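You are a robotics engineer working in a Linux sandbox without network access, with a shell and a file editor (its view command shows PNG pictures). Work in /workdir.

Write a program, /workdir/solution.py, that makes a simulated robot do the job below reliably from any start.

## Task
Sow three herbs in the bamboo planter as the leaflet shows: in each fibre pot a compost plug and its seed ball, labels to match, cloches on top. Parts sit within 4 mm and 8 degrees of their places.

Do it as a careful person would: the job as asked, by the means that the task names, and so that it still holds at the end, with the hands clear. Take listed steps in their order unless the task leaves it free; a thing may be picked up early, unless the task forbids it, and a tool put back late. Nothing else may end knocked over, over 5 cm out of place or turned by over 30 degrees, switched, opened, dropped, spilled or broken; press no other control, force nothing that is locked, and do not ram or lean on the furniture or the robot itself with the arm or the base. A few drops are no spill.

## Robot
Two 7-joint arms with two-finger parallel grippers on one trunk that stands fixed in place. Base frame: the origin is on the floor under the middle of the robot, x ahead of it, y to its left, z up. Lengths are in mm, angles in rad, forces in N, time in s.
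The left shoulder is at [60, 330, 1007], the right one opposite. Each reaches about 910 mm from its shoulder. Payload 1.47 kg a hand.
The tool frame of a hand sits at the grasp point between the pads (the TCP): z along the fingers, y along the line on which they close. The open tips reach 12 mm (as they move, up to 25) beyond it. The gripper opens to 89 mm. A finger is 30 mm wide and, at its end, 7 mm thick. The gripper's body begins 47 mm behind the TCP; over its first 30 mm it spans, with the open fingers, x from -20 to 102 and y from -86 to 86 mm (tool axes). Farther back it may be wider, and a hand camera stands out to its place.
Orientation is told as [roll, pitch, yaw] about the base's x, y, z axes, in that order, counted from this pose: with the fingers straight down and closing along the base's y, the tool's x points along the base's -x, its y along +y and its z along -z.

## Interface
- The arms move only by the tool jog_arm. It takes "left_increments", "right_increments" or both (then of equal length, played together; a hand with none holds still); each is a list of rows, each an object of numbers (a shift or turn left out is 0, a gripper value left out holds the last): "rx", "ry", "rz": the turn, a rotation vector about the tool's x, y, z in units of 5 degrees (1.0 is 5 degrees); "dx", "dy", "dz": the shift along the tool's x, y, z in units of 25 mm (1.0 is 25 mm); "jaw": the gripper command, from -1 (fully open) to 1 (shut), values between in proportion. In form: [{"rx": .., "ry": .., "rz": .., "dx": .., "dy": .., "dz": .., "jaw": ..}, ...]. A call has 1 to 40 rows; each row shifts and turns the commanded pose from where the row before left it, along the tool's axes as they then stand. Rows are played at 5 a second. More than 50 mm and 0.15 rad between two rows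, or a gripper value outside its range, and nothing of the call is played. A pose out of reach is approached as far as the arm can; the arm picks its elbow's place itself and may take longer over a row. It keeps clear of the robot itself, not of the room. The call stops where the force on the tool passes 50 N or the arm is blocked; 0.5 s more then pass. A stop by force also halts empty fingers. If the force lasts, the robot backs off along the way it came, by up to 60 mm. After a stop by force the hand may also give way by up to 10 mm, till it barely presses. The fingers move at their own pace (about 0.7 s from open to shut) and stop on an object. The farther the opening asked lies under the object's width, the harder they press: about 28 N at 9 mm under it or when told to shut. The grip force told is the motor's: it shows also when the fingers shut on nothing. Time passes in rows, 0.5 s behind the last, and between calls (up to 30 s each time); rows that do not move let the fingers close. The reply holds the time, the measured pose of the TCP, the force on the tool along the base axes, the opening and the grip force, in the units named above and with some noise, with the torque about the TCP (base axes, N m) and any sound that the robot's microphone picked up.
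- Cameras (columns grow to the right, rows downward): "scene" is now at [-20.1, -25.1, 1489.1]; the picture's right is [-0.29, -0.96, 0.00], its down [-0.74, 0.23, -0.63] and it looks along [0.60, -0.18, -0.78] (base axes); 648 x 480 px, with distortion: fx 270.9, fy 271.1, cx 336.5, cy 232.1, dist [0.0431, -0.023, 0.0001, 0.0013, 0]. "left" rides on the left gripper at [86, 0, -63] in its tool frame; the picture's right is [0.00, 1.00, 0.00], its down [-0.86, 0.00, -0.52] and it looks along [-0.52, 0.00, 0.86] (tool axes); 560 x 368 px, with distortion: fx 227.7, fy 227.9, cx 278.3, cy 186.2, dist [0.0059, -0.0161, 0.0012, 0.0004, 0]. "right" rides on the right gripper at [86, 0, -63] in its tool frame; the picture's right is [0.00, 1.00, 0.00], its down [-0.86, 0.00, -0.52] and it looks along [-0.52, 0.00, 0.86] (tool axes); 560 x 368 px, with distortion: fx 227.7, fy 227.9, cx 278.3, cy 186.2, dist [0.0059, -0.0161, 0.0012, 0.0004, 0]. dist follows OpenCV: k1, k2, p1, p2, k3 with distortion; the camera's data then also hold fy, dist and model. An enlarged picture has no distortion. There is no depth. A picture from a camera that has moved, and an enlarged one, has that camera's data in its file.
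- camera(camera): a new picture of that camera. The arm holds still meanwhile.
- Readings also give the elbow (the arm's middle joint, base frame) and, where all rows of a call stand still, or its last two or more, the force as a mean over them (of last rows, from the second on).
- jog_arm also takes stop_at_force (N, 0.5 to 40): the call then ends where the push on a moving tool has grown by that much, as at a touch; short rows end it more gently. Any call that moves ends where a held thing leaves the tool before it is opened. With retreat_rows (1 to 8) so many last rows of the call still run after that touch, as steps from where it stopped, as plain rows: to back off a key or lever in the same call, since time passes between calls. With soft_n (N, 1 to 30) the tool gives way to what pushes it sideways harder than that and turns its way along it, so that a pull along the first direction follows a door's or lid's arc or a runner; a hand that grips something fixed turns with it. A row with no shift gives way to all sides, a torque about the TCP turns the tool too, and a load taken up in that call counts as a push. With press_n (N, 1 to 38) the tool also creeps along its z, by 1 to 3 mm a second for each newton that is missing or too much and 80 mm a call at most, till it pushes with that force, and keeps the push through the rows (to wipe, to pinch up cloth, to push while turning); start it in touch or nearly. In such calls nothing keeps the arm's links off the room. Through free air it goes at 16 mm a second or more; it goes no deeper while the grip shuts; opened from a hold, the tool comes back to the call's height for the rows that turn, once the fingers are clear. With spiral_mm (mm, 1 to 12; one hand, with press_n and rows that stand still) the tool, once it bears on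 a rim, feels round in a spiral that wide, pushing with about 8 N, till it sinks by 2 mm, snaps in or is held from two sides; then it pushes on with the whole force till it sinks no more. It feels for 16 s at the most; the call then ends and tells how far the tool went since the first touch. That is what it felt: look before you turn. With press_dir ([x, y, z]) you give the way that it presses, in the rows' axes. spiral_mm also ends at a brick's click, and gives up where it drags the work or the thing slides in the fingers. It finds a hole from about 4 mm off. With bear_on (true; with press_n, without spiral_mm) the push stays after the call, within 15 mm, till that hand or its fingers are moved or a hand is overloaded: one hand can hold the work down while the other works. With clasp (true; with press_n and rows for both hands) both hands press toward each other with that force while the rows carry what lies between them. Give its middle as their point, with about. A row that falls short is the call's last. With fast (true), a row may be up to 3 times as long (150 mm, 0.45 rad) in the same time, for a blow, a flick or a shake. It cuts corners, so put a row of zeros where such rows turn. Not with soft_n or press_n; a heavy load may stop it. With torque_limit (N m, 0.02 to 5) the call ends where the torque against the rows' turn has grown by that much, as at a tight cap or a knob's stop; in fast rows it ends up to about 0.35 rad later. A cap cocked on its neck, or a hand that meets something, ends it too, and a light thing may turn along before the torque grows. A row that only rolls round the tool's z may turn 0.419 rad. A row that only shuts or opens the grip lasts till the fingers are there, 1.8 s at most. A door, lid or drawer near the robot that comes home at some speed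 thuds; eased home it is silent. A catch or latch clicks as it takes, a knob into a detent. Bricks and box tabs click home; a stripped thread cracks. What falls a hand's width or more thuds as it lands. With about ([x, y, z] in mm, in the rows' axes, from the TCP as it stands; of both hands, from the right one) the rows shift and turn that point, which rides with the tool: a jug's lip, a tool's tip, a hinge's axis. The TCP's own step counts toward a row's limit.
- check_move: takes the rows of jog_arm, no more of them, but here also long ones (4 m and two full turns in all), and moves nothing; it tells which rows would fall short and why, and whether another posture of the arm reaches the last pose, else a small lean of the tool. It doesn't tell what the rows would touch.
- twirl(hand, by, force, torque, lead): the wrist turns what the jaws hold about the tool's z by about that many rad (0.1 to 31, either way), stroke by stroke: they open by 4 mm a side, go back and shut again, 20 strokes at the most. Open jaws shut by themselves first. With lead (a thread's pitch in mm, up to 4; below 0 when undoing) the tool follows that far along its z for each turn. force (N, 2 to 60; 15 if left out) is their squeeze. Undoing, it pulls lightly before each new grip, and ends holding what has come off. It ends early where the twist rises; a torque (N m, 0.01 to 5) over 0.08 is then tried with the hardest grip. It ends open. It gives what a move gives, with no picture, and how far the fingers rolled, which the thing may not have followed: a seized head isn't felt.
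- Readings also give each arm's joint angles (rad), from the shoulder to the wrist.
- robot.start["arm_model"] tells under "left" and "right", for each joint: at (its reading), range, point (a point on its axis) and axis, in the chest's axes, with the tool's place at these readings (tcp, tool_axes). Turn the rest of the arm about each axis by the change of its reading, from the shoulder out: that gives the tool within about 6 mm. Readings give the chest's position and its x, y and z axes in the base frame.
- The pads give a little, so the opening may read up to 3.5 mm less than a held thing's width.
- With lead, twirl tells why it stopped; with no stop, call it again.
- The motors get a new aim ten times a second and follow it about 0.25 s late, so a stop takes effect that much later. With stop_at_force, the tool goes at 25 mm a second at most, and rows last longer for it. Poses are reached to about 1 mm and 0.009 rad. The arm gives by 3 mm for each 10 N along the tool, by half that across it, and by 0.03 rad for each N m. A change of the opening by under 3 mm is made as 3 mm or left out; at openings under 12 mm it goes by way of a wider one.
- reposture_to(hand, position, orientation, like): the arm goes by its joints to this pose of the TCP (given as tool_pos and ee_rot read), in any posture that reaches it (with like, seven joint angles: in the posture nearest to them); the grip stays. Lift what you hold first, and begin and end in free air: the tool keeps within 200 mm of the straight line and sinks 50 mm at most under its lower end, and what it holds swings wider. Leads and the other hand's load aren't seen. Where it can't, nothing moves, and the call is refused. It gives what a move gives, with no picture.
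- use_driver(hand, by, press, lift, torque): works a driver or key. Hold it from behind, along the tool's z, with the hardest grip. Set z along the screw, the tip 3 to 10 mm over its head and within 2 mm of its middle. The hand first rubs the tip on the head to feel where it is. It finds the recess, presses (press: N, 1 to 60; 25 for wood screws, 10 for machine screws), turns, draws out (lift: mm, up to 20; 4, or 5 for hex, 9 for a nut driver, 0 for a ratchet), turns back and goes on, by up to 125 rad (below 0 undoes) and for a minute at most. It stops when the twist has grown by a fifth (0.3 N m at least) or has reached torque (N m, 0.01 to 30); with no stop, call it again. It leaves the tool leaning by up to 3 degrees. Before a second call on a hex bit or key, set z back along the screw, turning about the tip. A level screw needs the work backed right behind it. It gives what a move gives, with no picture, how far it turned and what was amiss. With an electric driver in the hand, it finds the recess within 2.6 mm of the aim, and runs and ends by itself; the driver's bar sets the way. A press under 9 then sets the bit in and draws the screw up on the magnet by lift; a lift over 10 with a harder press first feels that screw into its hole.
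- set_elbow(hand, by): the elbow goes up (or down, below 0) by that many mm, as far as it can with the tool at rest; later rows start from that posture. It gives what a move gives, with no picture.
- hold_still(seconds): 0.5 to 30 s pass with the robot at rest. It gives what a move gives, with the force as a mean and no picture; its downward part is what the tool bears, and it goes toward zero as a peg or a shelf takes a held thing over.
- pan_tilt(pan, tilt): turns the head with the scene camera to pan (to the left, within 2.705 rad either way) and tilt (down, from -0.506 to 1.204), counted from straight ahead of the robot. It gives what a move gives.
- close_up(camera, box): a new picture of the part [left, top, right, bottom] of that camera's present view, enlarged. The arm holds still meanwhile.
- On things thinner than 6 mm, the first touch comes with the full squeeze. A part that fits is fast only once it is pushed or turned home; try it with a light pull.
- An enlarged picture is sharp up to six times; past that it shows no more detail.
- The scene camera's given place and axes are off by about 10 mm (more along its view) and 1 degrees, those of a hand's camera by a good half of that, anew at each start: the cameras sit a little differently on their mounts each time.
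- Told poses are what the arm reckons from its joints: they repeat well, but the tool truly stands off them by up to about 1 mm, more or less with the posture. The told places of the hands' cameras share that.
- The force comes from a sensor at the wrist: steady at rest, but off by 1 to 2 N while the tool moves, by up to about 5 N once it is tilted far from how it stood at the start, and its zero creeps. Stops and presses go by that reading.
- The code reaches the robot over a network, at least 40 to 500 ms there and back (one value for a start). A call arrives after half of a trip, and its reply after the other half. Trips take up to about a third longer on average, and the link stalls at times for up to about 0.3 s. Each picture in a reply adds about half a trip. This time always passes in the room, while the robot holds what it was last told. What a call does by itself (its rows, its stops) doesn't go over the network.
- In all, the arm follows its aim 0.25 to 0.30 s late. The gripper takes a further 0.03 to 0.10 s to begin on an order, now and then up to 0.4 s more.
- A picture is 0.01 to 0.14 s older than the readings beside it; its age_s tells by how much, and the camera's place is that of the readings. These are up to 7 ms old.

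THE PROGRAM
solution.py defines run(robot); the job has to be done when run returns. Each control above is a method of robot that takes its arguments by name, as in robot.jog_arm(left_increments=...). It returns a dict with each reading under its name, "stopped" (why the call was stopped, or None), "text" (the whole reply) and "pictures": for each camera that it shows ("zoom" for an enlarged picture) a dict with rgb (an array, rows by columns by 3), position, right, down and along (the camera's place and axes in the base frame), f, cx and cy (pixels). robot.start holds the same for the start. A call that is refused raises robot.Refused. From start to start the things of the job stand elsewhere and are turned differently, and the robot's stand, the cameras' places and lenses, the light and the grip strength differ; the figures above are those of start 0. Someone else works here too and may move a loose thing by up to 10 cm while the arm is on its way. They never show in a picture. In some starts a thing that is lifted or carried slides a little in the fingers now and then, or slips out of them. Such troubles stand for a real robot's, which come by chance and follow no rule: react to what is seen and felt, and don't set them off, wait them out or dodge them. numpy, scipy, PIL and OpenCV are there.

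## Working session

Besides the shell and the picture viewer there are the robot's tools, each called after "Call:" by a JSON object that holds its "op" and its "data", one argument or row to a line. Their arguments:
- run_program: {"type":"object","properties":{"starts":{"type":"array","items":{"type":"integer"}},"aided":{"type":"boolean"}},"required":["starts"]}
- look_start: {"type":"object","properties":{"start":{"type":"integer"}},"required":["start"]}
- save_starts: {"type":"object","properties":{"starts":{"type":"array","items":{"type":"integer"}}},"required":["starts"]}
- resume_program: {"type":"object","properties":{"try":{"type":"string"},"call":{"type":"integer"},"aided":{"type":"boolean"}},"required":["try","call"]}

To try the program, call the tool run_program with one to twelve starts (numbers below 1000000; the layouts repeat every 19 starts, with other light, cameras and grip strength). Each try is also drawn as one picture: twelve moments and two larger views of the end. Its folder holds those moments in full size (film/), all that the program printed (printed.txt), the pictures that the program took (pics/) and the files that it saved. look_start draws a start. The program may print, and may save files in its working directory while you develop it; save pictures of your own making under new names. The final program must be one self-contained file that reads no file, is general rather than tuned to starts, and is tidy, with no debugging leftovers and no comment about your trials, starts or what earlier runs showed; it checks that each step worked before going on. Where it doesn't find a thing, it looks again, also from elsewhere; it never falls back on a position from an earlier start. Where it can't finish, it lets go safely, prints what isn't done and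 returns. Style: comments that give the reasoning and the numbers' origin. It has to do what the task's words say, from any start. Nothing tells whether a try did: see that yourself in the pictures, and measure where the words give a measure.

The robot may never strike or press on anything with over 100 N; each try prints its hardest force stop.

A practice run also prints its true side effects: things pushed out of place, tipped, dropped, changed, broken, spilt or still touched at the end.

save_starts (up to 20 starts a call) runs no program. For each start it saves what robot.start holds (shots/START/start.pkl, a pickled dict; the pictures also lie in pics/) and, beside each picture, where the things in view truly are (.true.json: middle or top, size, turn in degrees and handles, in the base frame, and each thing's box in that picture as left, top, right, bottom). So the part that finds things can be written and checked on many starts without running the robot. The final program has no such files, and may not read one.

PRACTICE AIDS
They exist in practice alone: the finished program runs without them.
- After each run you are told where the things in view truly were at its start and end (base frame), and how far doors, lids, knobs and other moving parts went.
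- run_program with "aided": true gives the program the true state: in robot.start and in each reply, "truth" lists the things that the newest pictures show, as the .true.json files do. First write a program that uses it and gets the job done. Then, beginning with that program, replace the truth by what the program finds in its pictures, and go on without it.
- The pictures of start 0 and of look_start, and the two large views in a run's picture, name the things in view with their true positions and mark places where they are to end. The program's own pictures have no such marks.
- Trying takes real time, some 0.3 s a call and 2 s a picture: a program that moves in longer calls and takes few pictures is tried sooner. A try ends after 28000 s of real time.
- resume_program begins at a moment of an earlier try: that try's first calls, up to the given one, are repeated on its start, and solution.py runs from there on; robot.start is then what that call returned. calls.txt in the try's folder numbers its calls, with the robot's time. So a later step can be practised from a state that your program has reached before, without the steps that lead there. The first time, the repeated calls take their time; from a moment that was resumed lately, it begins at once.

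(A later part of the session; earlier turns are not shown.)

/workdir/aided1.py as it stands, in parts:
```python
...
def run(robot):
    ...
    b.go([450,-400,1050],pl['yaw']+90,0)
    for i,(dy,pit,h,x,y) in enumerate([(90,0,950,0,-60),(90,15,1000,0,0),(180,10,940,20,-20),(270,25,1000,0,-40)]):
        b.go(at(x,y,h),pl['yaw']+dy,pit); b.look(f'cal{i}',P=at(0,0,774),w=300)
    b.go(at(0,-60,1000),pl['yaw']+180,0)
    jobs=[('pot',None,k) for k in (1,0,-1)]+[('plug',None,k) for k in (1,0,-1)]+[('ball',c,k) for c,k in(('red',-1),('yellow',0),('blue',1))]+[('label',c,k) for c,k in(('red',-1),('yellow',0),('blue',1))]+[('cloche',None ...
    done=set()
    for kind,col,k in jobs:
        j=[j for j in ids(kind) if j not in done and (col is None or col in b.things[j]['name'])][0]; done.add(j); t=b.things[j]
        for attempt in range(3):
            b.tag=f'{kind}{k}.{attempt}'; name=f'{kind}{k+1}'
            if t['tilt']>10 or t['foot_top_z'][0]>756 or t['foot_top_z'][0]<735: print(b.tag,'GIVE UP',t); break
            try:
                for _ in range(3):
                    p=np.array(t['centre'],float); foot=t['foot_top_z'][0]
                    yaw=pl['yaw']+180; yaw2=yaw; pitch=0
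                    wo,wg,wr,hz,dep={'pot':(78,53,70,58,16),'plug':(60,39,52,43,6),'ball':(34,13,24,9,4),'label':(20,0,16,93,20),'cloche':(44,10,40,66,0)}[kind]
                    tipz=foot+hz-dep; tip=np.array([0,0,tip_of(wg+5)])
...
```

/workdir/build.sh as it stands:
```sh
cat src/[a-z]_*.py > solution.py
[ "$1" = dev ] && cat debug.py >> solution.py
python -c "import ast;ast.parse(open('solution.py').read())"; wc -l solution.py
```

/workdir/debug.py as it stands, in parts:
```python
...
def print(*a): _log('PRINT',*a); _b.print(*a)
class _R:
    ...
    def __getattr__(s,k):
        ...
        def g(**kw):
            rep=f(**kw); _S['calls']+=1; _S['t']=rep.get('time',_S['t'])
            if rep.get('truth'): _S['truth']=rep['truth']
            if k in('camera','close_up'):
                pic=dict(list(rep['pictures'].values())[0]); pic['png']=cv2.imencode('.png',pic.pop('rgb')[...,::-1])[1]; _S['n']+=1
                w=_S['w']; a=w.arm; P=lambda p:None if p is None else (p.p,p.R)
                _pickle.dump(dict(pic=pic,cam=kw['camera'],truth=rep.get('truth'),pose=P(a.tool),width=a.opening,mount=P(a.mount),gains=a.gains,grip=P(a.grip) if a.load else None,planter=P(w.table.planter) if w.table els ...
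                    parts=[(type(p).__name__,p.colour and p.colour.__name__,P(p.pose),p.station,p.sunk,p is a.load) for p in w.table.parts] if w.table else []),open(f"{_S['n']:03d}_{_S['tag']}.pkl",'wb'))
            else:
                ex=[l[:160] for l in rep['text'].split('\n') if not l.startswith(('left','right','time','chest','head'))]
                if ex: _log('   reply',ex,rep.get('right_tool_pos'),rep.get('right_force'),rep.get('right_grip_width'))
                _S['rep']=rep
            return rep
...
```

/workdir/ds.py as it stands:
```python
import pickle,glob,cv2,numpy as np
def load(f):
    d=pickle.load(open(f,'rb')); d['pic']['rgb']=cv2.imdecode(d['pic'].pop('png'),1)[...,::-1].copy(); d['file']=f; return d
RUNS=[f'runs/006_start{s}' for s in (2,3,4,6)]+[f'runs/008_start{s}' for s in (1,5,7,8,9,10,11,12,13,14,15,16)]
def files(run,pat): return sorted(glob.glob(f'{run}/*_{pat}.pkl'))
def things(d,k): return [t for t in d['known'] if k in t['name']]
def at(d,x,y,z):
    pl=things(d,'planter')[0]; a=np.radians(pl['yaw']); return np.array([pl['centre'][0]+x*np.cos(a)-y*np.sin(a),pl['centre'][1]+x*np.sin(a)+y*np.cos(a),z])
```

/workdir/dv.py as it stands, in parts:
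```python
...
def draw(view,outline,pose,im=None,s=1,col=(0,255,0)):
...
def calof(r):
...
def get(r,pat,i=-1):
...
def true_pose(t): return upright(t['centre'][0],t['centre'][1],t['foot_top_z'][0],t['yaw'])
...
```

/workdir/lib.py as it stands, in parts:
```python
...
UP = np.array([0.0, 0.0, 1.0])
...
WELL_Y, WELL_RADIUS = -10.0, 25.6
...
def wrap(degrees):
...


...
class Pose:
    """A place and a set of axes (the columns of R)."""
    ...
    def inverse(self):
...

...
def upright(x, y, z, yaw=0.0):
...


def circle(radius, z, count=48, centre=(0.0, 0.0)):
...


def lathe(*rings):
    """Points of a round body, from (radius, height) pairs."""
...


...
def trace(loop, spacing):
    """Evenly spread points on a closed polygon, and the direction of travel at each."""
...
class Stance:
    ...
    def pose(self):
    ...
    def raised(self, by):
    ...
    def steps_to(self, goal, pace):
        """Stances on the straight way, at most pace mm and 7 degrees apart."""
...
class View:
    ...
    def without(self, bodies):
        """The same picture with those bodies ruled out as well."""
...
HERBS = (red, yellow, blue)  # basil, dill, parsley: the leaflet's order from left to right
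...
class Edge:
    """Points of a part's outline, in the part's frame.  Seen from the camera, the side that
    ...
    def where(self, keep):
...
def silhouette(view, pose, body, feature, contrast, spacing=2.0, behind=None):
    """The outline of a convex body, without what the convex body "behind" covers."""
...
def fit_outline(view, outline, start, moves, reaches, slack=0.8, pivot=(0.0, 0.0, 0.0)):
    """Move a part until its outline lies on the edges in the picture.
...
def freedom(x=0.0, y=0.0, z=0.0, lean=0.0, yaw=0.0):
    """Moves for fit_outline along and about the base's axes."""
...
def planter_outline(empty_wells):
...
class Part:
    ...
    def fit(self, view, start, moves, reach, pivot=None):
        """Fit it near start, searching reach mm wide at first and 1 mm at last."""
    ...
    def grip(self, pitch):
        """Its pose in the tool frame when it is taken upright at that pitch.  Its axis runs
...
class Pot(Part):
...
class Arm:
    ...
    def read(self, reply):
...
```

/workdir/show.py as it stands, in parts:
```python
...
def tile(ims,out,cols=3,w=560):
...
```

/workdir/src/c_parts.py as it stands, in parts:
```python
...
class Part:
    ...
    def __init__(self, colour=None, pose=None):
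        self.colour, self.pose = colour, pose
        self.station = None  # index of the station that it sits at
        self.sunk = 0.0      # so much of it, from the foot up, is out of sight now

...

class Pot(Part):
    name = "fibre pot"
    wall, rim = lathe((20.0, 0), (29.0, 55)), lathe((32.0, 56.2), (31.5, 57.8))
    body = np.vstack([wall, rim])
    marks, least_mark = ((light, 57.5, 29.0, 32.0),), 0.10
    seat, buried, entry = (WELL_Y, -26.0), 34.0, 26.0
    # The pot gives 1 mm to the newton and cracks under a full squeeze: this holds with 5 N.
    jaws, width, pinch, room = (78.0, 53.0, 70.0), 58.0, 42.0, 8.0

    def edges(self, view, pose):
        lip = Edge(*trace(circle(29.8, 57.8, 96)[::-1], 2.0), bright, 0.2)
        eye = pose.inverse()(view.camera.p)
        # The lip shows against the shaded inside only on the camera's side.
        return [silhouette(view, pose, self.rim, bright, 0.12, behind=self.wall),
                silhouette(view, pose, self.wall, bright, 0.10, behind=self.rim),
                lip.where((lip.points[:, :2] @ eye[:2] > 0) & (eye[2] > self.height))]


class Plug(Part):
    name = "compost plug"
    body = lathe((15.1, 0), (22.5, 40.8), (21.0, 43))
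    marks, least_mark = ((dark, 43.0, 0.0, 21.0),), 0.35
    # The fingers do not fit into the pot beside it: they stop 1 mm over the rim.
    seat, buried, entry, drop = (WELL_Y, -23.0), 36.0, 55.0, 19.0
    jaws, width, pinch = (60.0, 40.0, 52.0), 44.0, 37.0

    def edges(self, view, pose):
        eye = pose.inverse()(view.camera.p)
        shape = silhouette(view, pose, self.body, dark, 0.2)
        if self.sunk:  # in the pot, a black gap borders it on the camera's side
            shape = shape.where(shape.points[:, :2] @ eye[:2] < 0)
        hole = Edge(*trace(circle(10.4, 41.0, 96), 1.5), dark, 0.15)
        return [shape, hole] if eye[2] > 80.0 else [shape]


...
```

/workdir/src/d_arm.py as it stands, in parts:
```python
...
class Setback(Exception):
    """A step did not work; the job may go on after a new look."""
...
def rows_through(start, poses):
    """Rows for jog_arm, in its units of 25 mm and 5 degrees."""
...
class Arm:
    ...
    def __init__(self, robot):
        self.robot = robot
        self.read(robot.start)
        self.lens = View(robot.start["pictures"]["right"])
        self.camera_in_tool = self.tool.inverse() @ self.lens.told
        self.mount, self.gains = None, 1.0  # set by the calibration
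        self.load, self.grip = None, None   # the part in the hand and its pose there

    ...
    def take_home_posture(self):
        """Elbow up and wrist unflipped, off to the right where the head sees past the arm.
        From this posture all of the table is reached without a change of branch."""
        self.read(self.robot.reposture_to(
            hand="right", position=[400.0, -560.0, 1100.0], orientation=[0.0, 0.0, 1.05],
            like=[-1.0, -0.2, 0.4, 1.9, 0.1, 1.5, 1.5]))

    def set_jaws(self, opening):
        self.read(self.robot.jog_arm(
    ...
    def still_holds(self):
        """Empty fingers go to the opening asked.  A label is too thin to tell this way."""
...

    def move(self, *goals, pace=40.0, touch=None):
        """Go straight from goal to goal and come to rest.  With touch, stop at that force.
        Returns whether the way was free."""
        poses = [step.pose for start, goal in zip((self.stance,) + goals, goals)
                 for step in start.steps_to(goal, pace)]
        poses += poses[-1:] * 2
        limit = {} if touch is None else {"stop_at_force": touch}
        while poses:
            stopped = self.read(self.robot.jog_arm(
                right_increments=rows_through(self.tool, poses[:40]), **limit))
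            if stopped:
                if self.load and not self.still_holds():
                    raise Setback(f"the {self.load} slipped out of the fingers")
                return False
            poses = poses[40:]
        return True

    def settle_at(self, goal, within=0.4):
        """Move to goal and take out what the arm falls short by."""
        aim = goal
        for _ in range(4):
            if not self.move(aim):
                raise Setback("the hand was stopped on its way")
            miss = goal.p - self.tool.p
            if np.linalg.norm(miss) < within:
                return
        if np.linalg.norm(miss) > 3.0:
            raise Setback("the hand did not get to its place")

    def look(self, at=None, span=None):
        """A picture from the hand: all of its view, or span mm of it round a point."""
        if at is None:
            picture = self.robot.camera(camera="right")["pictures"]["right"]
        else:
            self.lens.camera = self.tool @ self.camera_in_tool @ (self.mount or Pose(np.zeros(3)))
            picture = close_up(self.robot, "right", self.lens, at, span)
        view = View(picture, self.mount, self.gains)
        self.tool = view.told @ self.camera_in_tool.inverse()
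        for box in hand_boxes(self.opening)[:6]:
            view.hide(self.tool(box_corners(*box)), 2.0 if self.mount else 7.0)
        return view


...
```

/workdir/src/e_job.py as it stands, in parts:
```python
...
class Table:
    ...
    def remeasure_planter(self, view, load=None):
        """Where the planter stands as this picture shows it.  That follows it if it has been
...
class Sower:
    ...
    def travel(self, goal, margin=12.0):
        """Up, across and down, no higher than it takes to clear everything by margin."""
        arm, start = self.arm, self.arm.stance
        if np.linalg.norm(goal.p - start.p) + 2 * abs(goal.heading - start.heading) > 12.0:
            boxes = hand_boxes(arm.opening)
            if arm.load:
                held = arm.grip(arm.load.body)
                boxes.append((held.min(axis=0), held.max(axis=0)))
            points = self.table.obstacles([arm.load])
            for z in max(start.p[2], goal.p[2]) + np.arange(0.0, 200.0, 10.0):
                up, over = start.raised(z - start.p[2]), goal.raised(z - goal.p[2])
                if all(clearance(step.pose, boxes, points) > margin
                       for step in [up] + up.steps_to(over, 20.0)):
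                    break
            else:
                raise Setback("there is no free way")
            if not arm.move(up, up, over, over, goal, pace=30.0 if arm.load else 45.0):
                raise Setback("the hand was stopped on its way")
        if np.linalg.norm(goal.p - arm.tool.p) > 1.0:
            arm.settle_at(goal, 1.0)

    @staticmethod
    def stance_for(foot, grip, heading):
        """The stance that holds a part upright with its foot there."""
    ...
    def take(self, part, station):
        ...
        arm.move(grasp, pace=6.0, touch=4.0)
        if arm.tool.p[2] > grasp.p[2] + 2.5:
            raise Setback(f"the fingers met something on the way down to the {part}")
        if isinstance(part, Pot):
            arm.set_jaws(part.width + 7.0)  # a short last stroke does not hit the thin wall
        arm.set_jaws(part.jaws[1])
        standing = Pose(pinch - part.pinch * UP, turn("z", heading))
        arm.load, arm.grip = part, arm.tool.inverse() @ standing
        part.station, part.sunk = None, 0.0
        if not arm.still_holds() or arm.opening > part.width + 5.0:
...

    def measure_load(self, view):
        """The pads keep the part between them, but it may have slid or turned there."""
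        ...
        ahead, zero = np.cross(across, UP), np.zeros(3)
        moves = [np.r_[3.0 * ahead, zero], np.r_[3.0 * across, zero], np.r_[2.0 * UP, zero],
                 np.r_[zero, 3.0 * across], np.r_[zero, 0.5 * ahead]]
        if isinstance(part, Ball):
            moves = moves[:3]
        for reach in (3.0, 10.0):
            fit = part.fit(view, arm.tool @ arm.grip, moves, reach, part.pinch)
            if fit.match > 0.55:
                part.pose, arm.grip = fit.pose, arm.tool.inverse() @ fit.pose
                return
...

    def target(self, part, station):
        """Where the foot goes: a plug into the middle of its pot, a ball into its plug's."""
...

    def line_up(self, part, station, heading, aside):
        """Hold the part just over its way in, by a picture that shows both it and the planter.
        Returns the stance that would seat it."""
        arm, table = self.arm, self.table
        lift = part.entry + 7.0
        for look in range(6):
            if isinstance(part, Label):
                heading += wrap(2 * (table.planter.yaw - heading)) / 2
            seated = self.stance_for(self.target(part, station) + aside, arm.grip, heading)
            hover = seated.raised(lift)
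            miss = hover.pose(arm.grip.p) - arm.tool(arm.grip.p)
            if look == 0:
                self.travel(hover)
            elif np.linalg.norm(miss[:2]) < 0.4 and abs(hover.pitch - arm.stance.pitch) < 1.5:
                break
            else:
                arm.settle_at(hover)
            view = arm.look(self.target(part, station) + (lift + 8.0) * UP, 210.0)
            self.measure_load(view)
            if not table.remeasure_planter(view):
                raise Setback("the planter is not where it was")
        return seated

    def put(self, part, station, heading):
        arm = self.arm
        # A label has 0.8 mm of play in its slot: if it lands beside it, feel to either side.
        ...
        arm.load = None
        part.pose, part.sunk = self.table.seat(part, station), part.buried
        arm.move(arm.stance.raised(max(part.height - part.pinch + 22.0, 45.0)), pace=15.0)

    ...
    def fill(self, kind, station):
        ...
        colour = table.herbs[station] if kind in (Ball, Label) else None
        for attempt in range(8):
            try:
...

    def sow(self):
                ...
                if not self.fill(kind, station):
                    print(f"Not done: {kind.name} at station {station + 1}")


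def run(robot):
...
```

```bash
cd /workdir && cat > t_hold.py <<'E'
from dv import *
from show import tile
import sys
class Sq(Pot):
    def sq(s,sx,sy): s.wall=Pot.wall*[sx,sy,1]; s.rim=Pot.rim*[sx,sy,1]; s.k=np.array([sx,sy,1])
    def edges(self, view, pose):
        lip = Edge(*trace(circle(29.8, 57.8, 96)[::-1]*self.k, 2.0), bright, 0.2)
        eye = pose.inverse()(view.camera.p)
        return [silhouette(view, pose, self.rim, bright, 0.12, behind=self.wall),silhouette(view, pose, self.wall, bright, 0.10, behind=self.rim),lip.where((lip.points[:, :2] @ eye[:2] > 0))]
data=[]
for r in RUNS[4:]:
    for k in (0,1,2):
        d,v=get(r,f'pot{k}_hold_z')
        if d is None: continue
        t=min(things(d,'pot'),key=lambda t:np.linalg.norm(t['centre']-d['pose'][0]))
        if t['tilt']>1: continue
        m,pl,g=calof(r); f=fit_outline(v,planter_outline(False),pl,freedom(2,2,yaw=1),(5,3,1.5,1)); T=things(d,'planter')[0]
        p=true_pose(t); p=upright(*(p.p+f.pose.p-np.array(T['centre'])-[0,0,17]),d['yaw']); data.append((d,v,p))
print(len(data),np.array([d['width'] for d,_,_ in data]))
for sx,sy in ((1,1),(1,.95),(1,.92),(1,.9),(1,.88),(1.02,.9),(1.04,.9),(1.02,.92)):
  for z in (0,2):
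    out=[]
    for d,v,p in data:
        q=Sq(); q.sq(sx,sy); R=p.R; zero=np.zeros(3)
        mv=[np.r_[3*R[:,0],zero],np.r_[3*R[:,1],zero],np.r_[zero,3*R[:,1]]]+([np.r_[z*UP,zero]] if z else [])
        f=q.fit(v,p,mv,4,42); e=p.inverse()@f.pose; out.append([f.match,*e([0,0,29]),np.degrees(e.R[0,2])])
    out=np.array(out)-[0,0,0,29,0]; print(sx,sy,z,out.mean(0),out.std(0))
E
python t_hold.py
```

```text
34 [53.6 54.  55.3 54.7 54.7 54.8 54.8 54.3 54.7 54.7 55.2 54.4 54.7 55.2 54.8 55.2 54.2 54.2 53.9 54.8 55.2 54.8 54.7 54.7 55.  54.8 54.5 55.1 54.9 55.3 54.9 54.3 54.7 54.3]
1 1 0 [ 0.51  2.34 -0.38  0.   -0.96] [0.05 0.99 0.82 0.   0.67]
1 1 2 [ 0.52  2.48 -0.38  0.1  -1.19] [0.06 0.86 0.72 0.62 0.65]
1 0.95 0 [ 0.65  2.22 -0.24  0.   -0.81] [0.05 0.64 0.56 0.   0.41]
1 0.95 2 [ 0.65  2.21 -0.22  0.06 -0.85] [0.06 0.55 0.58 0.42 0.4 ]
1 0.92 0 [ 0.75  1.53 -0.16  0.   -0.11] [0.06 0.62 0.59 0.   0.36]
1 0.92 2 [ 0.75  1.5  -0.16  0.04 -0.12] [0.05 0.52 0.59 0.27 0.34]
1 0.9 0 [ 0.78  1.28 -0.1   0.    0.07] [0.06 0.64 0.55 0.   0.31]
1 0.9 2 [ 0.78  1.09 -0.11  0.34 -0.01] [0.06 0.59 0.56 0.28 0.29]
1 0.88 0 [ 0.78  1.09 -0.02  0.    0.18] [0.08 0.63 0.59 0.   0.34]
1 0.88 2 [ 0.8   0.76 -0.05  0.6   0.03] [0.07 0.6  0.6  0.33 0.3 ]
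1.02 0.9 0 [ 0.79  1.66 -0.07  0.    0.27] [0.06 0.64 0.55 0.   0.31]
1.02 0.9 2 [ 0.79  1.44 -0.09  0.41  0.17] [0.06 0.58 0.55 0.32 0.28]
1.04 0.9 0 [ 0.79  2.03 -0.06  0.    0.46] [0.06 0.64 0.55 0.   0.33]
1.04 0.9 2 [ 0.8   1.76 -0.07  0.49  0.34] [0.06 0.57 0.55 0.42 0.3 ]
1.02 0.92 0 [ 0.77  1.88 -0.13  0.    0.11] [0.05 0.62 0.58 0.   0.34]
1.02 0.92 2 [ 0.77  1.8  -0.14  0.13  0.08] [0.06 0.52 0.58 0.36 0.32]
```

```bash
cd /workdir && python - <<'E'
s=open('src/c_parts.py').read()
a=s.index('class Pot(Part):'); b=s.index('class Plug(Part):')
s=s[:a]+'''class Pot(Part):
    name = "fibre pot"
    wall, rim = lathe((19.8, 0), (28.8, 56)), lathe((31.7, 57.4), (31.2, 59.0))
    body = np.vstack([wall, rim])
    marks, least_mark = ((light, 58.5, 29.0, 32.0),), 0.10
    seat, buried, entry = (WELL_Y, -26.0), 34.0, 26.0
    # The pot gives 1 mm to the newton and cracks under a full squeeze: this holds with 5 N.
    jaws, width, pinch, room = (78.0, 53.0, 70.0), 55.0, 42.0, 8.0

    def edges(self, view, pose):
        oval = np.array([1.0, self.width / 62.0 if self.held else 1.0, 1.0])
        wall, rim = self.wall * oval, self.rim * oval
        lip = Edge(*trace(circle(29.5, 59.0, 96)[::-1] * oval, 2.0), bright, 0.2)
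        eye = pose.inverse()(view.camera.p)
        # The lip shows against the shaded inside only on the camera's side.
        return [silhouette(view, pose, rim, bright, 0.12, behind=wall),
                silhouette(view, pose, wall, bright, 0.10, behind=rim),
                lip.where((lip.points[:, :2] @ eye[:2] > 0) & (eye[2] > self.height))]


'''+s[b:]
s=s.replace('''        self.sunk = 0.0      # so''','''        self.held = False
        self.sunk = 0.0      # so''')
open('src/c_parts.py','w').write(s)
E
cat > t_hold.py <<'E'
from dv import *
from show import tile
import sys
kinds=sys.argv[1:]
for K in (Pot,Plug,Ball,Label,Cloche):
  key=K.__name__.lower()
  if kinds and key not in kinds: continue
  for stage in ('hold','in'):
    out=[];ims=[]
    for r in RUNS[4:]:
      for k in (0,1,2):
        d,v=get(r,f'{key}{k}_{stage}_z')
        if d is None: continue
        t=min(things(d,key),key=lambda t:np.linalg.norm(t['centre']-at(d,88*(k-1),47 if K is Label else -10,830 if stage=='hold' else 790)))
        if t['tilt']>4 and K is not Ball: continue
        m,pl,g=calof(r); q=K(HERBS[k] if K in(Ball,Label) else None)
        others=[]
        for o in d['known']:
            for K2 in (Pot,Plug,Ball,Label,Cloche):
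                if K2.__name__.lower() in o['name']: others.append(true_pose(o)(K2.body))
        f=fit_outline(v.without(others),planter_outline(False),pl,freedom(2,2,yaw=1),(5,3,1.5,1)); T=things(d,'planter')[0]
        p=upright(*(np.array(t['centre'])-[0,0,q.height/2 if K is not Pot else 29]+f.pose.p-np.array(T['centre'])-[0,0,17]),d['yaw']); R=p.R; zero=np.zeros(3)
        if stage=='hold':
            q.held=True; q.sunk=0
            mv=[np.r_[3*R[:,0],zero],np.r_[3*R[:,1],zero],np.r_[zero,3*R[:,1]],np.r_[(2 if K is not Label else .3)*UP,zero]]
            if K is Ball: mv.pop(2)
            g=q.fit(v,p,mv,4,q.pinch)
        else:
            q.sunk=q.buried; g=q.fit(v,p,freedom(4,4,0.1,0 if K is Ball else 2.),6)
        e=p.inverse()@g.pose; h=q.height/2 if stage=='in' or K is not Label else 0
        out.append([f.match,f.seen,g.match,g.seen,*(e([0,0,h])-[0,0,h]),np.degrees(e.R[0,2]),np.degrees(e.R[1,2])]); ims.append((g.match,draw(v,q.outline,g.pose,s=2)))
    out=np.array(out); print(key,stage,len(out),'pl match,seen, match,seen, x,y,z, tx,ty\n  mean',out.mean(0),'\n  std ',out.std(0),'\n  min ',out.min(0))
    if kinds: tile([i for _,i in sorted(ims,key=lambda x:x[0])[:6]],f'm{stage}.png')
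E
python t_hold.py
```

```text
pot hold 35 pl match,seen, match,seen, x,y,z, tx,ty
  mean [ 0.89  0.25  0.79  0.52  0.3  -0.03  0.05 -0.77  0.  ] 
  std  [0.09 0.03 0.08 0.04 0.58 0.57 0.25 0.31 0.  ] 
  min  [ 0.74  0.2   0.5   0.48 -0.83 -1.42 -0.78 -1.3  -0.  ]
pot in 35 pl match,seen, match,seen, x,y,z, tx,ty
  mean [ 0.87  0.39  0.88  1.   -0.2  -0.28 -0.    0.18  0.4 ] 
  std  [0.06 0.05 0.03 0.   0.5  0.45 0.   0.21 0.09] 
  min  [ 0.78  0.31  0.8   1.   -1.25 -1.04 -0.   -0.17  0.22]
plug hold 35 pl match,seen, match,seen, x,y,z, tx,ty
  mean [ 0.87  0.3   0.99  0.71 -0.05 -0.1   0.99 -0.18  0.  ] 
  std  [0.08 0.05 0.03 0.07 0.5  0.6  0.28 0.25 0.  ] 
  min  [ 0.66  0.25  0.85  0.52 -1.25 -1.19  0.36 -0.61 -0.  ]
plug in 36 pl match,seen, match,seen, x,y,z, tx,ty
  mean [ 0.87  0.32  0.91  1.    0.8  -0.1   0.   -0.68 -0.01] 
  std  [0.05 0.03 0.05 0.   0.43 0.43 0.   0.15 0.09] 
  min  [ 0.76  0.25  0.81  1.   -0.18 -0.91  0.   -1.01 -0.18]
ball hold 36 pl match,seen, match,seen, x,y,z, tx,ty
  mean [ 0.89  0.34  1.    0.42  0.52  0.14 -0.12  0.    0.  ] 
  std  [0.07 0.06 0.   0.03 0.5  0.53 0.34 0.   0.  ] 
  min  [ 0.74  0.26  1.    0.38 -1.01 -0.61 -0.93  0.    0.  ]
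ball in 36 pl match,seen, match,seen, x,y,z, tx,ty
  mean [ 0.86  0.33  0.9   1.    0.75 -0.12  0.    0.    0.  ] 
  std  [0.04 0.04 0.08 0.   0.48 0.45 0.   0.   0.  ] 
  min  [ 0.75  0.27  0.75  1.   -0.23 -0.96 -0.    0.    0.  ]
label hold 35 pl match,seen, match,seen, x,y,z, tx,ty
  mean [ 0.86  0.1   1.    0.51  0.29 -0.06  0.   -0.17 -0.  ] 
  std  [0.09 0.02 0.   0.05 0.62 0.41 0.   0.26 0.  ] 
  min  [ 0.61  0.03  0.98  0.31 -0.78 -0.8  -0.   -0.68 -0.  ]
label in 33 pl match,seen, match,seen, x,y,z, tx,ty
  mean [ 0.98  0.21  0.94  1.    0.55  0.13 -0.01 -0.04  0.81] 
  std  [0.05 0.05 0.08 0.   0.53 0.54 0.01 0.19 1.51] 
  min  [ 0.81  0.15  0.69  1.   -0.38 -1.28 -0.03 -0.46 -2.8 ]
cloche hold 36 pl match,seen, match,seen, x,y,z, tx,ty
  mean [ 0.97  0.2   0.91  0.47 -0.38  0.27  0.19 -0.14 -0.  ] 
  std  [0.09 0.06 0.04 0.04 0.53 0.54 0.25 0.32 0.  ] 
  min  [ 0.62  0.12  0.82  0.31 -1.58 -0.78 -0.38 -0.78 -0.  ]
cloche in 36 pl match,seen, match,seen, x,y,z, tx,ty
  mean [ 0.97  0.23  0.93  0.94  0.05  0.07 -0.01 -0.43  0.19] 
  std  [0.08 0.06 0.05 0.04 0.87 0.52 0.01 0.99 0.54] 
  min  [ 0.66  0.14  0.82  0.82 -1.25 -1.35 -0.04 -2.52 -1.31]
```

```bash
cd /workdir && grep -E "PRINT|INSPECT|PLAN|reply" runs/010_start0/log.txt | grep -v "as much as was asked" | cut -c1-200 | head -50; grep -n "as much" runs/010_start0/log.txt | wc -l
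```

```text
[18 42s] PLAN fibre pot 2 [632.   8. 740.] pitch 0 135 137
[102 155s] PRINT fibre pot, station 3: the fibre pot is not in the fingers as it should be
[106 163s] PLAN fibre pot 2 [474. -86. 740.] pitch 0 105 137
[117 182s] PRINT fibre pot, station 3: the fibre pot is not in the fingers as it should be
[121 189s] PLAN fibre pot 2 [ 415. -157.  740.] pitch 0 135 137
[131 207s] PRINT fibre pot, station 3: the fibre pot is not in the fingers as it should be
[149 244s] PRINT fibre pot, station 3: no fibre pot is to be seen
[162 279s] PRINT fibre pot, station 3: no fibre pot is to be seen
[178 317s] PRINT fibre pot, station 3: no fibre pot is to be seen
[192 351s] PRINT fibre pot, station 3: no fibre pot is to be seen
[207 387s] PRINT fibre pot, station 3: no fibre pot is to be seen
[207 387s] PRINT Not done: fibre pot at station 3
[224 426s] PRINT fibre pot, station 2: no fibre pot is to be seen
[238 461s] PRINT fibre pot, station 2: no fibre pot is to be seen
[252 496s] PRINT fibre pot, station 2: no fibre pot is to be seen
[267 532s] PRINT fibre pot, station 2: no fibre pot is to be seen
[282 569s] PRINT fibre pot, station 2: no fibre pot is to be seen
[295 603s] PRINT fibre pot, station 2: no fibre pot is to be seen
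[308 638s] PRINT fibre pot, station 2: no fibre pot is to be seen
[322 672s] PRINT fibre pot, station 2: no fibre pot is to be seen
[322 672s] PRINT Not done: fibre pot at station 2
[336 708s] PRINT fibre pot, station 1: no fibre pot is to be seen
[351 744s] PRINT fibre pot, station 1: no fibre pot is to be seen
[365 779s] PRINT fibre pot, station 1: no fibre pot is to be seen
[377 811s] PRINT fibre pot, station 1: no fibre pot is to be seen
[391 846s] PRINT fibre pot, station 1: no fibre pot is to be seen
[405 880s] PRINT fibre pot, station 1: no fibre pot is to be seen
[418 912s] PRINT fibre pot, station 1: no fibre pot is to be seen
[430 944s] PRINT fibre pot, station 1: no fibre pot is to be seen
[430 944s] PRINT Not done: fibre pot at station 1
[431 946s] PLAN compost plug 2 [470.  28. 740.] pitch 0 135 137
[443 971s] PRINT compost plug, station 3: the compost plug is not in the fingers as it should be
[447 978s] PLAN compost plug 2 [404. -30. 740.] pitch 0 135 137
[459 999s] PRINT compost plug, station 3: the compost plug is not in the fingers as it should be
[463 1007s] PLAN compost plug 2 [336. -94. 740.] pitch 0 135 137
[475 1029s] PRINT compost plug, station 3: the compost plug is not in the fingers as it should be
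[485 1046s] PLAN compost plug 2 [ 709. -245.  774.] pitch 0 135 137
[487 1051s] PRINT compost plug, station 3: the compost plug is not where it was
[498 1072s] PLAN compost plug 2 [ 709. -245.  774.] pitch 0 135 137
[500 1076s] PRINT compost plug, station 3: the compost plug is not where it was
[512 1098s] PLAN compost plug 2 [ 709. -245.  774.] pitch 0 135 137
[514 1101s] PRINT compost plug, station 3: the compost plug is not where it was
[523 1120s] PLAN compost plug 2 [ 709. -245.  774.] pitch 0 135 137
[525 1123s] PRINT compost plug, station 3: the compost plug is not where it was
[536 1144s] PLAN compost plug 2 [ 709. -245.  774.] pitch 0 135 137
[538 1147s] PRINT compost plug, station 3: the compost plug is not where it was
[539 1150s] PRINT Not done: compost plug at station 3
[550 1170s] PLAN compost plug 1 [ 709. -245.  774.] pitch 0 135 137
[553 1175s] PRINT compost plug, station 2: the compost plug is not where it was
[564 1196s] PLAN compost plug 1 [ 709. -245.  774.] pitch 0 135 137
47
```

```bash
cd /workdir && python - <<'E'
s=open('src/d_arm.py').read()
a=s.index('    def move(self'); b=s.index('    def look(self')
s=s[:a]+'''    def move(self, *goals, pace=40.0, touch=None):
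        """Go straight from goal to goal and come to rest.  With touch, stop at that force.
        Returns whether the way was free."""
        poses = [step.pose for start, goal in zip((self.stance,) + goals, goals)
                 for step in start.steps_to(goal, pace)]
        poses += poses[-1:] * 2
        limit = {} if touch is None else {"stop_at_force": touch}
        while poses:
            # Rows go on from the last aim.  The joints stick within some 0.6 mm of it, so
            # only half of the last miss is made up for: all of it would set them hunting.
            miss = self.aim.inverse() @ self.tool
            half = Rotation.from_rotvec(Rotation.from_matrix(miss.R).as_rotvec() / 2).as_matrix()
            rows = rows_through(self.aim @ Pose(miss.p / 2, half), poses[:40])
            stopped = self.read(self.robot.jog_arm(right_increments=rows, **limit))
            self.aim = poses[:40][-1]
            if stopped or np.linalg.norm(self.aim.p - self.tool.p) > 15.0:
                self.aim = self.tool
            if stopped:
                if self.load and not self.still_holds():
                    raise Setback(f"the {self.load} slipped out of the fingers")
                return False
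            poses = poses[40:]
        return True

    def settle_at(self, goal, within=1.0, point=(0.0, 0.0, 0.0), along=np.eye(3)):
        """Bring a point of the tool to where it is at goal, to within so much along those
        directions."""
        for _ in range(6):
            miss = goal.pose(point) - self.tool(point)
            if np.linalg.norm(along @ miss) < within and np.linalg.norm(miss) < 1.5:
                return
            if not self.move(goal):
                raise Setback("the hand was stopped on its way")
        if np.linalg.norm(goal.p - self.tool.p) > 3.0:
            raise Setback("the hand did not get to its place")

'''+s[b:]
s=s.replace('''        self.read(robot.start)
''','''        self.read(robot.start)
        self.aim = self.tool
''').replace('''1.5, 1.5]))
''','''1.5, 1.5]))
        self.aim = self.tool
''')
open('src/d_arm.py','w').write(s)
s=open('src/e_job.py').read()
s=s.replace('''        if np.linalg.norm(goal.p - arm.tool.p) > 1.0:
            arm.settle_at(goal, 1.0)
''','''        arm.settle_at(goal, 1.5)
''')
s=s.replace("part.station, part.sunk = None, 0.0","part.station, part.sunk, part.held = None, 0.0, True")
s=s.replace("part.pose, part.sunk = self.table.seat(part, station), part.buried","part.pose, part.sunk, part.held = self.table.seat(part, station), part.buried, False")
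s=s.replace('''        moves = [np.r_[3.0 * ahead, zero], np.r_[3.0 * across, zero], np.r_[2.0 * UP, zero],
                 np.r_[zero, 3.0 * across], np.r_[zero, 0.5 * ahead]]
        if isinstance(part, Ball):
            moves = moves[:3]
''','''        sink = 0.3 if isinstance(part, Label) else 2.0  # seen edge on, a label shows no size
        moves = [np.r_[3.0 * ahead, zero], np.r_[3.0 * across, zero], np.r_[sink * UP, zero]]
        if not isinstance(part, Ball):
            moves.append(np.r_[zero, 3.0 * across])
        if isinstance(part, Label):
            moves.append(np.r_[zero, 0.5 * ahead])
''').replace("if fit.match > 0.55:\n                part.pose, arm.grip","if fit.match > 0.5:\n                part.pose, arm.grip")
a=s.index('    def line_up('); b=s.index('    def put(')
s=s[:a]+'''    def line_up(self, part, station, heading, aside):
        """Hold the part just over its way in, by a picture that shows both it and the planter.
        Returns the stance that would seat it."""
        arm, table = self.arm, self.table
        lift = part.entry + 7.0
        for look in range(4):
            if isinstance(part, Label):
                heading += wrap(2 * (table.planter.yaw - heading)) / 2
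            seated = self.stance_for(self.target(part, station) + aside, arm.grip, heading)
            hover = seated.raised(lift)
            shift = np.linalg.norm(hover.pose(arm.grip.p) - arm.tool(arm.grip.p))
            self.travel(hover)
            if look > 0 and shift < 2.5:
                break
            view = arm.look(self.target(part, station) + (lift + 8.0) * UP, 210.0)
            self.measure_load(view)
            if not table.remeasure_planter(view):
                raise Setback("the planter is not where it was")
        if isinstance(part, Label):
            arm.settle_at(hover, 0.35, arm.grip.p, table.planter.R[:, 1])
        else:
            arm.settle_at(hover, 0.7, arm.grip.p, np.eye(3)[:2])
        return seated

'''+s[b:]
s=s.replace('''                    print(f"Not done: {kind.name} at station {station + 1}")
''','''                    print(f"Not done: {kind.name} at station {station + 1}")
                    return
''').replace("for attempt in range(8):","for attempt in range(3):")
open('src/e_job.py','w').write(s)
s=open('debug.py').read()
s=s.replace("            rep=f(**kw); _S['calls']+=1;","            assert _S['calls']<900,'dev cap'\n            rep=f(**kw); _S['calls']+=1;")
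open('debug.py','w').write(s)
E
sh build.sh dev
```

```text
1367 solution.py
```

Call:
{"op": "run_program", "data": {
  "starts": [0],
  "aided": true
}}

```text
start 0: the program ran to its end; ended at 521 s after 315 calls; force stops 0; side effects: none; picture: runs/012_start0/film.png
truly, at the start (base frame, mm): bamboo planter middle [674.0, -210.0, 757.0], turned -43.0 degrees; fibre pot middle [415.0, -159.0, 769.0], turned -40.0 degrees; compost plug middle [337.0, -95.0, 761.0], turned -16.0 degrees; red seed ball middle [547.0, -326.0, 761.0], turned -36.0 degrees; red basil label middle [666.0, -356.0, 794.0], turned -44.0 degrees; clear cloche middle [720.0, -494.0, 780.0], turned -43.0 degrees; fibre pot middle [475.0, -88.0, 769.0], turned -46.0 degrees; compost plug middle [404.0, -31.0, 761.0], turned -44.0 degrees; yellow seed ball middle [466.0, -267.0, 761.0], turned -36.0 degrees; yellow dill label middle [702.0, -391.0, 794.0], turned -44.0 degrees; clear cloche middle [826.0, -371.0, 780.0], turned -29.0 degrees; fibre pot middle [633.0, 6.0, 769.0], turned -67.0 degrees; compost plug middle [471.0, 27.0, 761.0], turned -17.0 degrees; blue seed ball middle [506.0, -297.0, 761.0], turned -36.0 degrees; blue parsley label middle [630.0, -322.0, 794.0], turned -44.0 degrees; clear cloche middle [847.0, -565.0, 780.0], turned -40.0 degrees
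truly, at the end (base frame, mm): bamboo planter middle [675.0, -209.0, 757.0], turned -43.0 degrees; fibre pot middle [604.0, -158.0, 777.0], turned -37.0 degrees; compost plug middle [604.0, -158.0, 772.0], turned -13.0 degrees; red seed ball middle [604.0, -158.0, 791.0], turned -34.0 degrees; red basil label middle [640.0, -116.0, 794.0], turned -43.0 degrees; clear cloche middle [720.0, -494.0, 780.0], turned -43.0 degrees; fibre pot middle [670.0, -217.0, 777.0], turned -13.0 degrees; compost plug middle [670.0, -218.0, 772.0], turned -41.0 degrees; yellow seed ball middle [671.0, -218.0, 791.0], turned -35.0 degrees; yellow dill label middle [707.0, -175.0, 794.0], turned -43.0 degrees; clear cloche middle [826.0, -371.0, 780.0], turned -29.0 degrees; fibre pot middle [734.0, -278.0, 777.0], turned -63.0 degrees; compost plug middle [735.0, -280.0, 772.0], turned -15.0 degrees; blue seed ball middle [736.0, -280.0, 791.0], turned -34.0 degrees; blue parsley label middle [771.0, -233.0, 794.0], turned -43.0 degrees; clear cloche middle [847.0, -565.0, 780.0], turned -40.0 degrees
blue label, station 3: the blue label does not go into its place
blue label, station 3: the blue label does not go into its place
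blue label, station 3: the blue label does not go into its place
Not done: label at station 3
```

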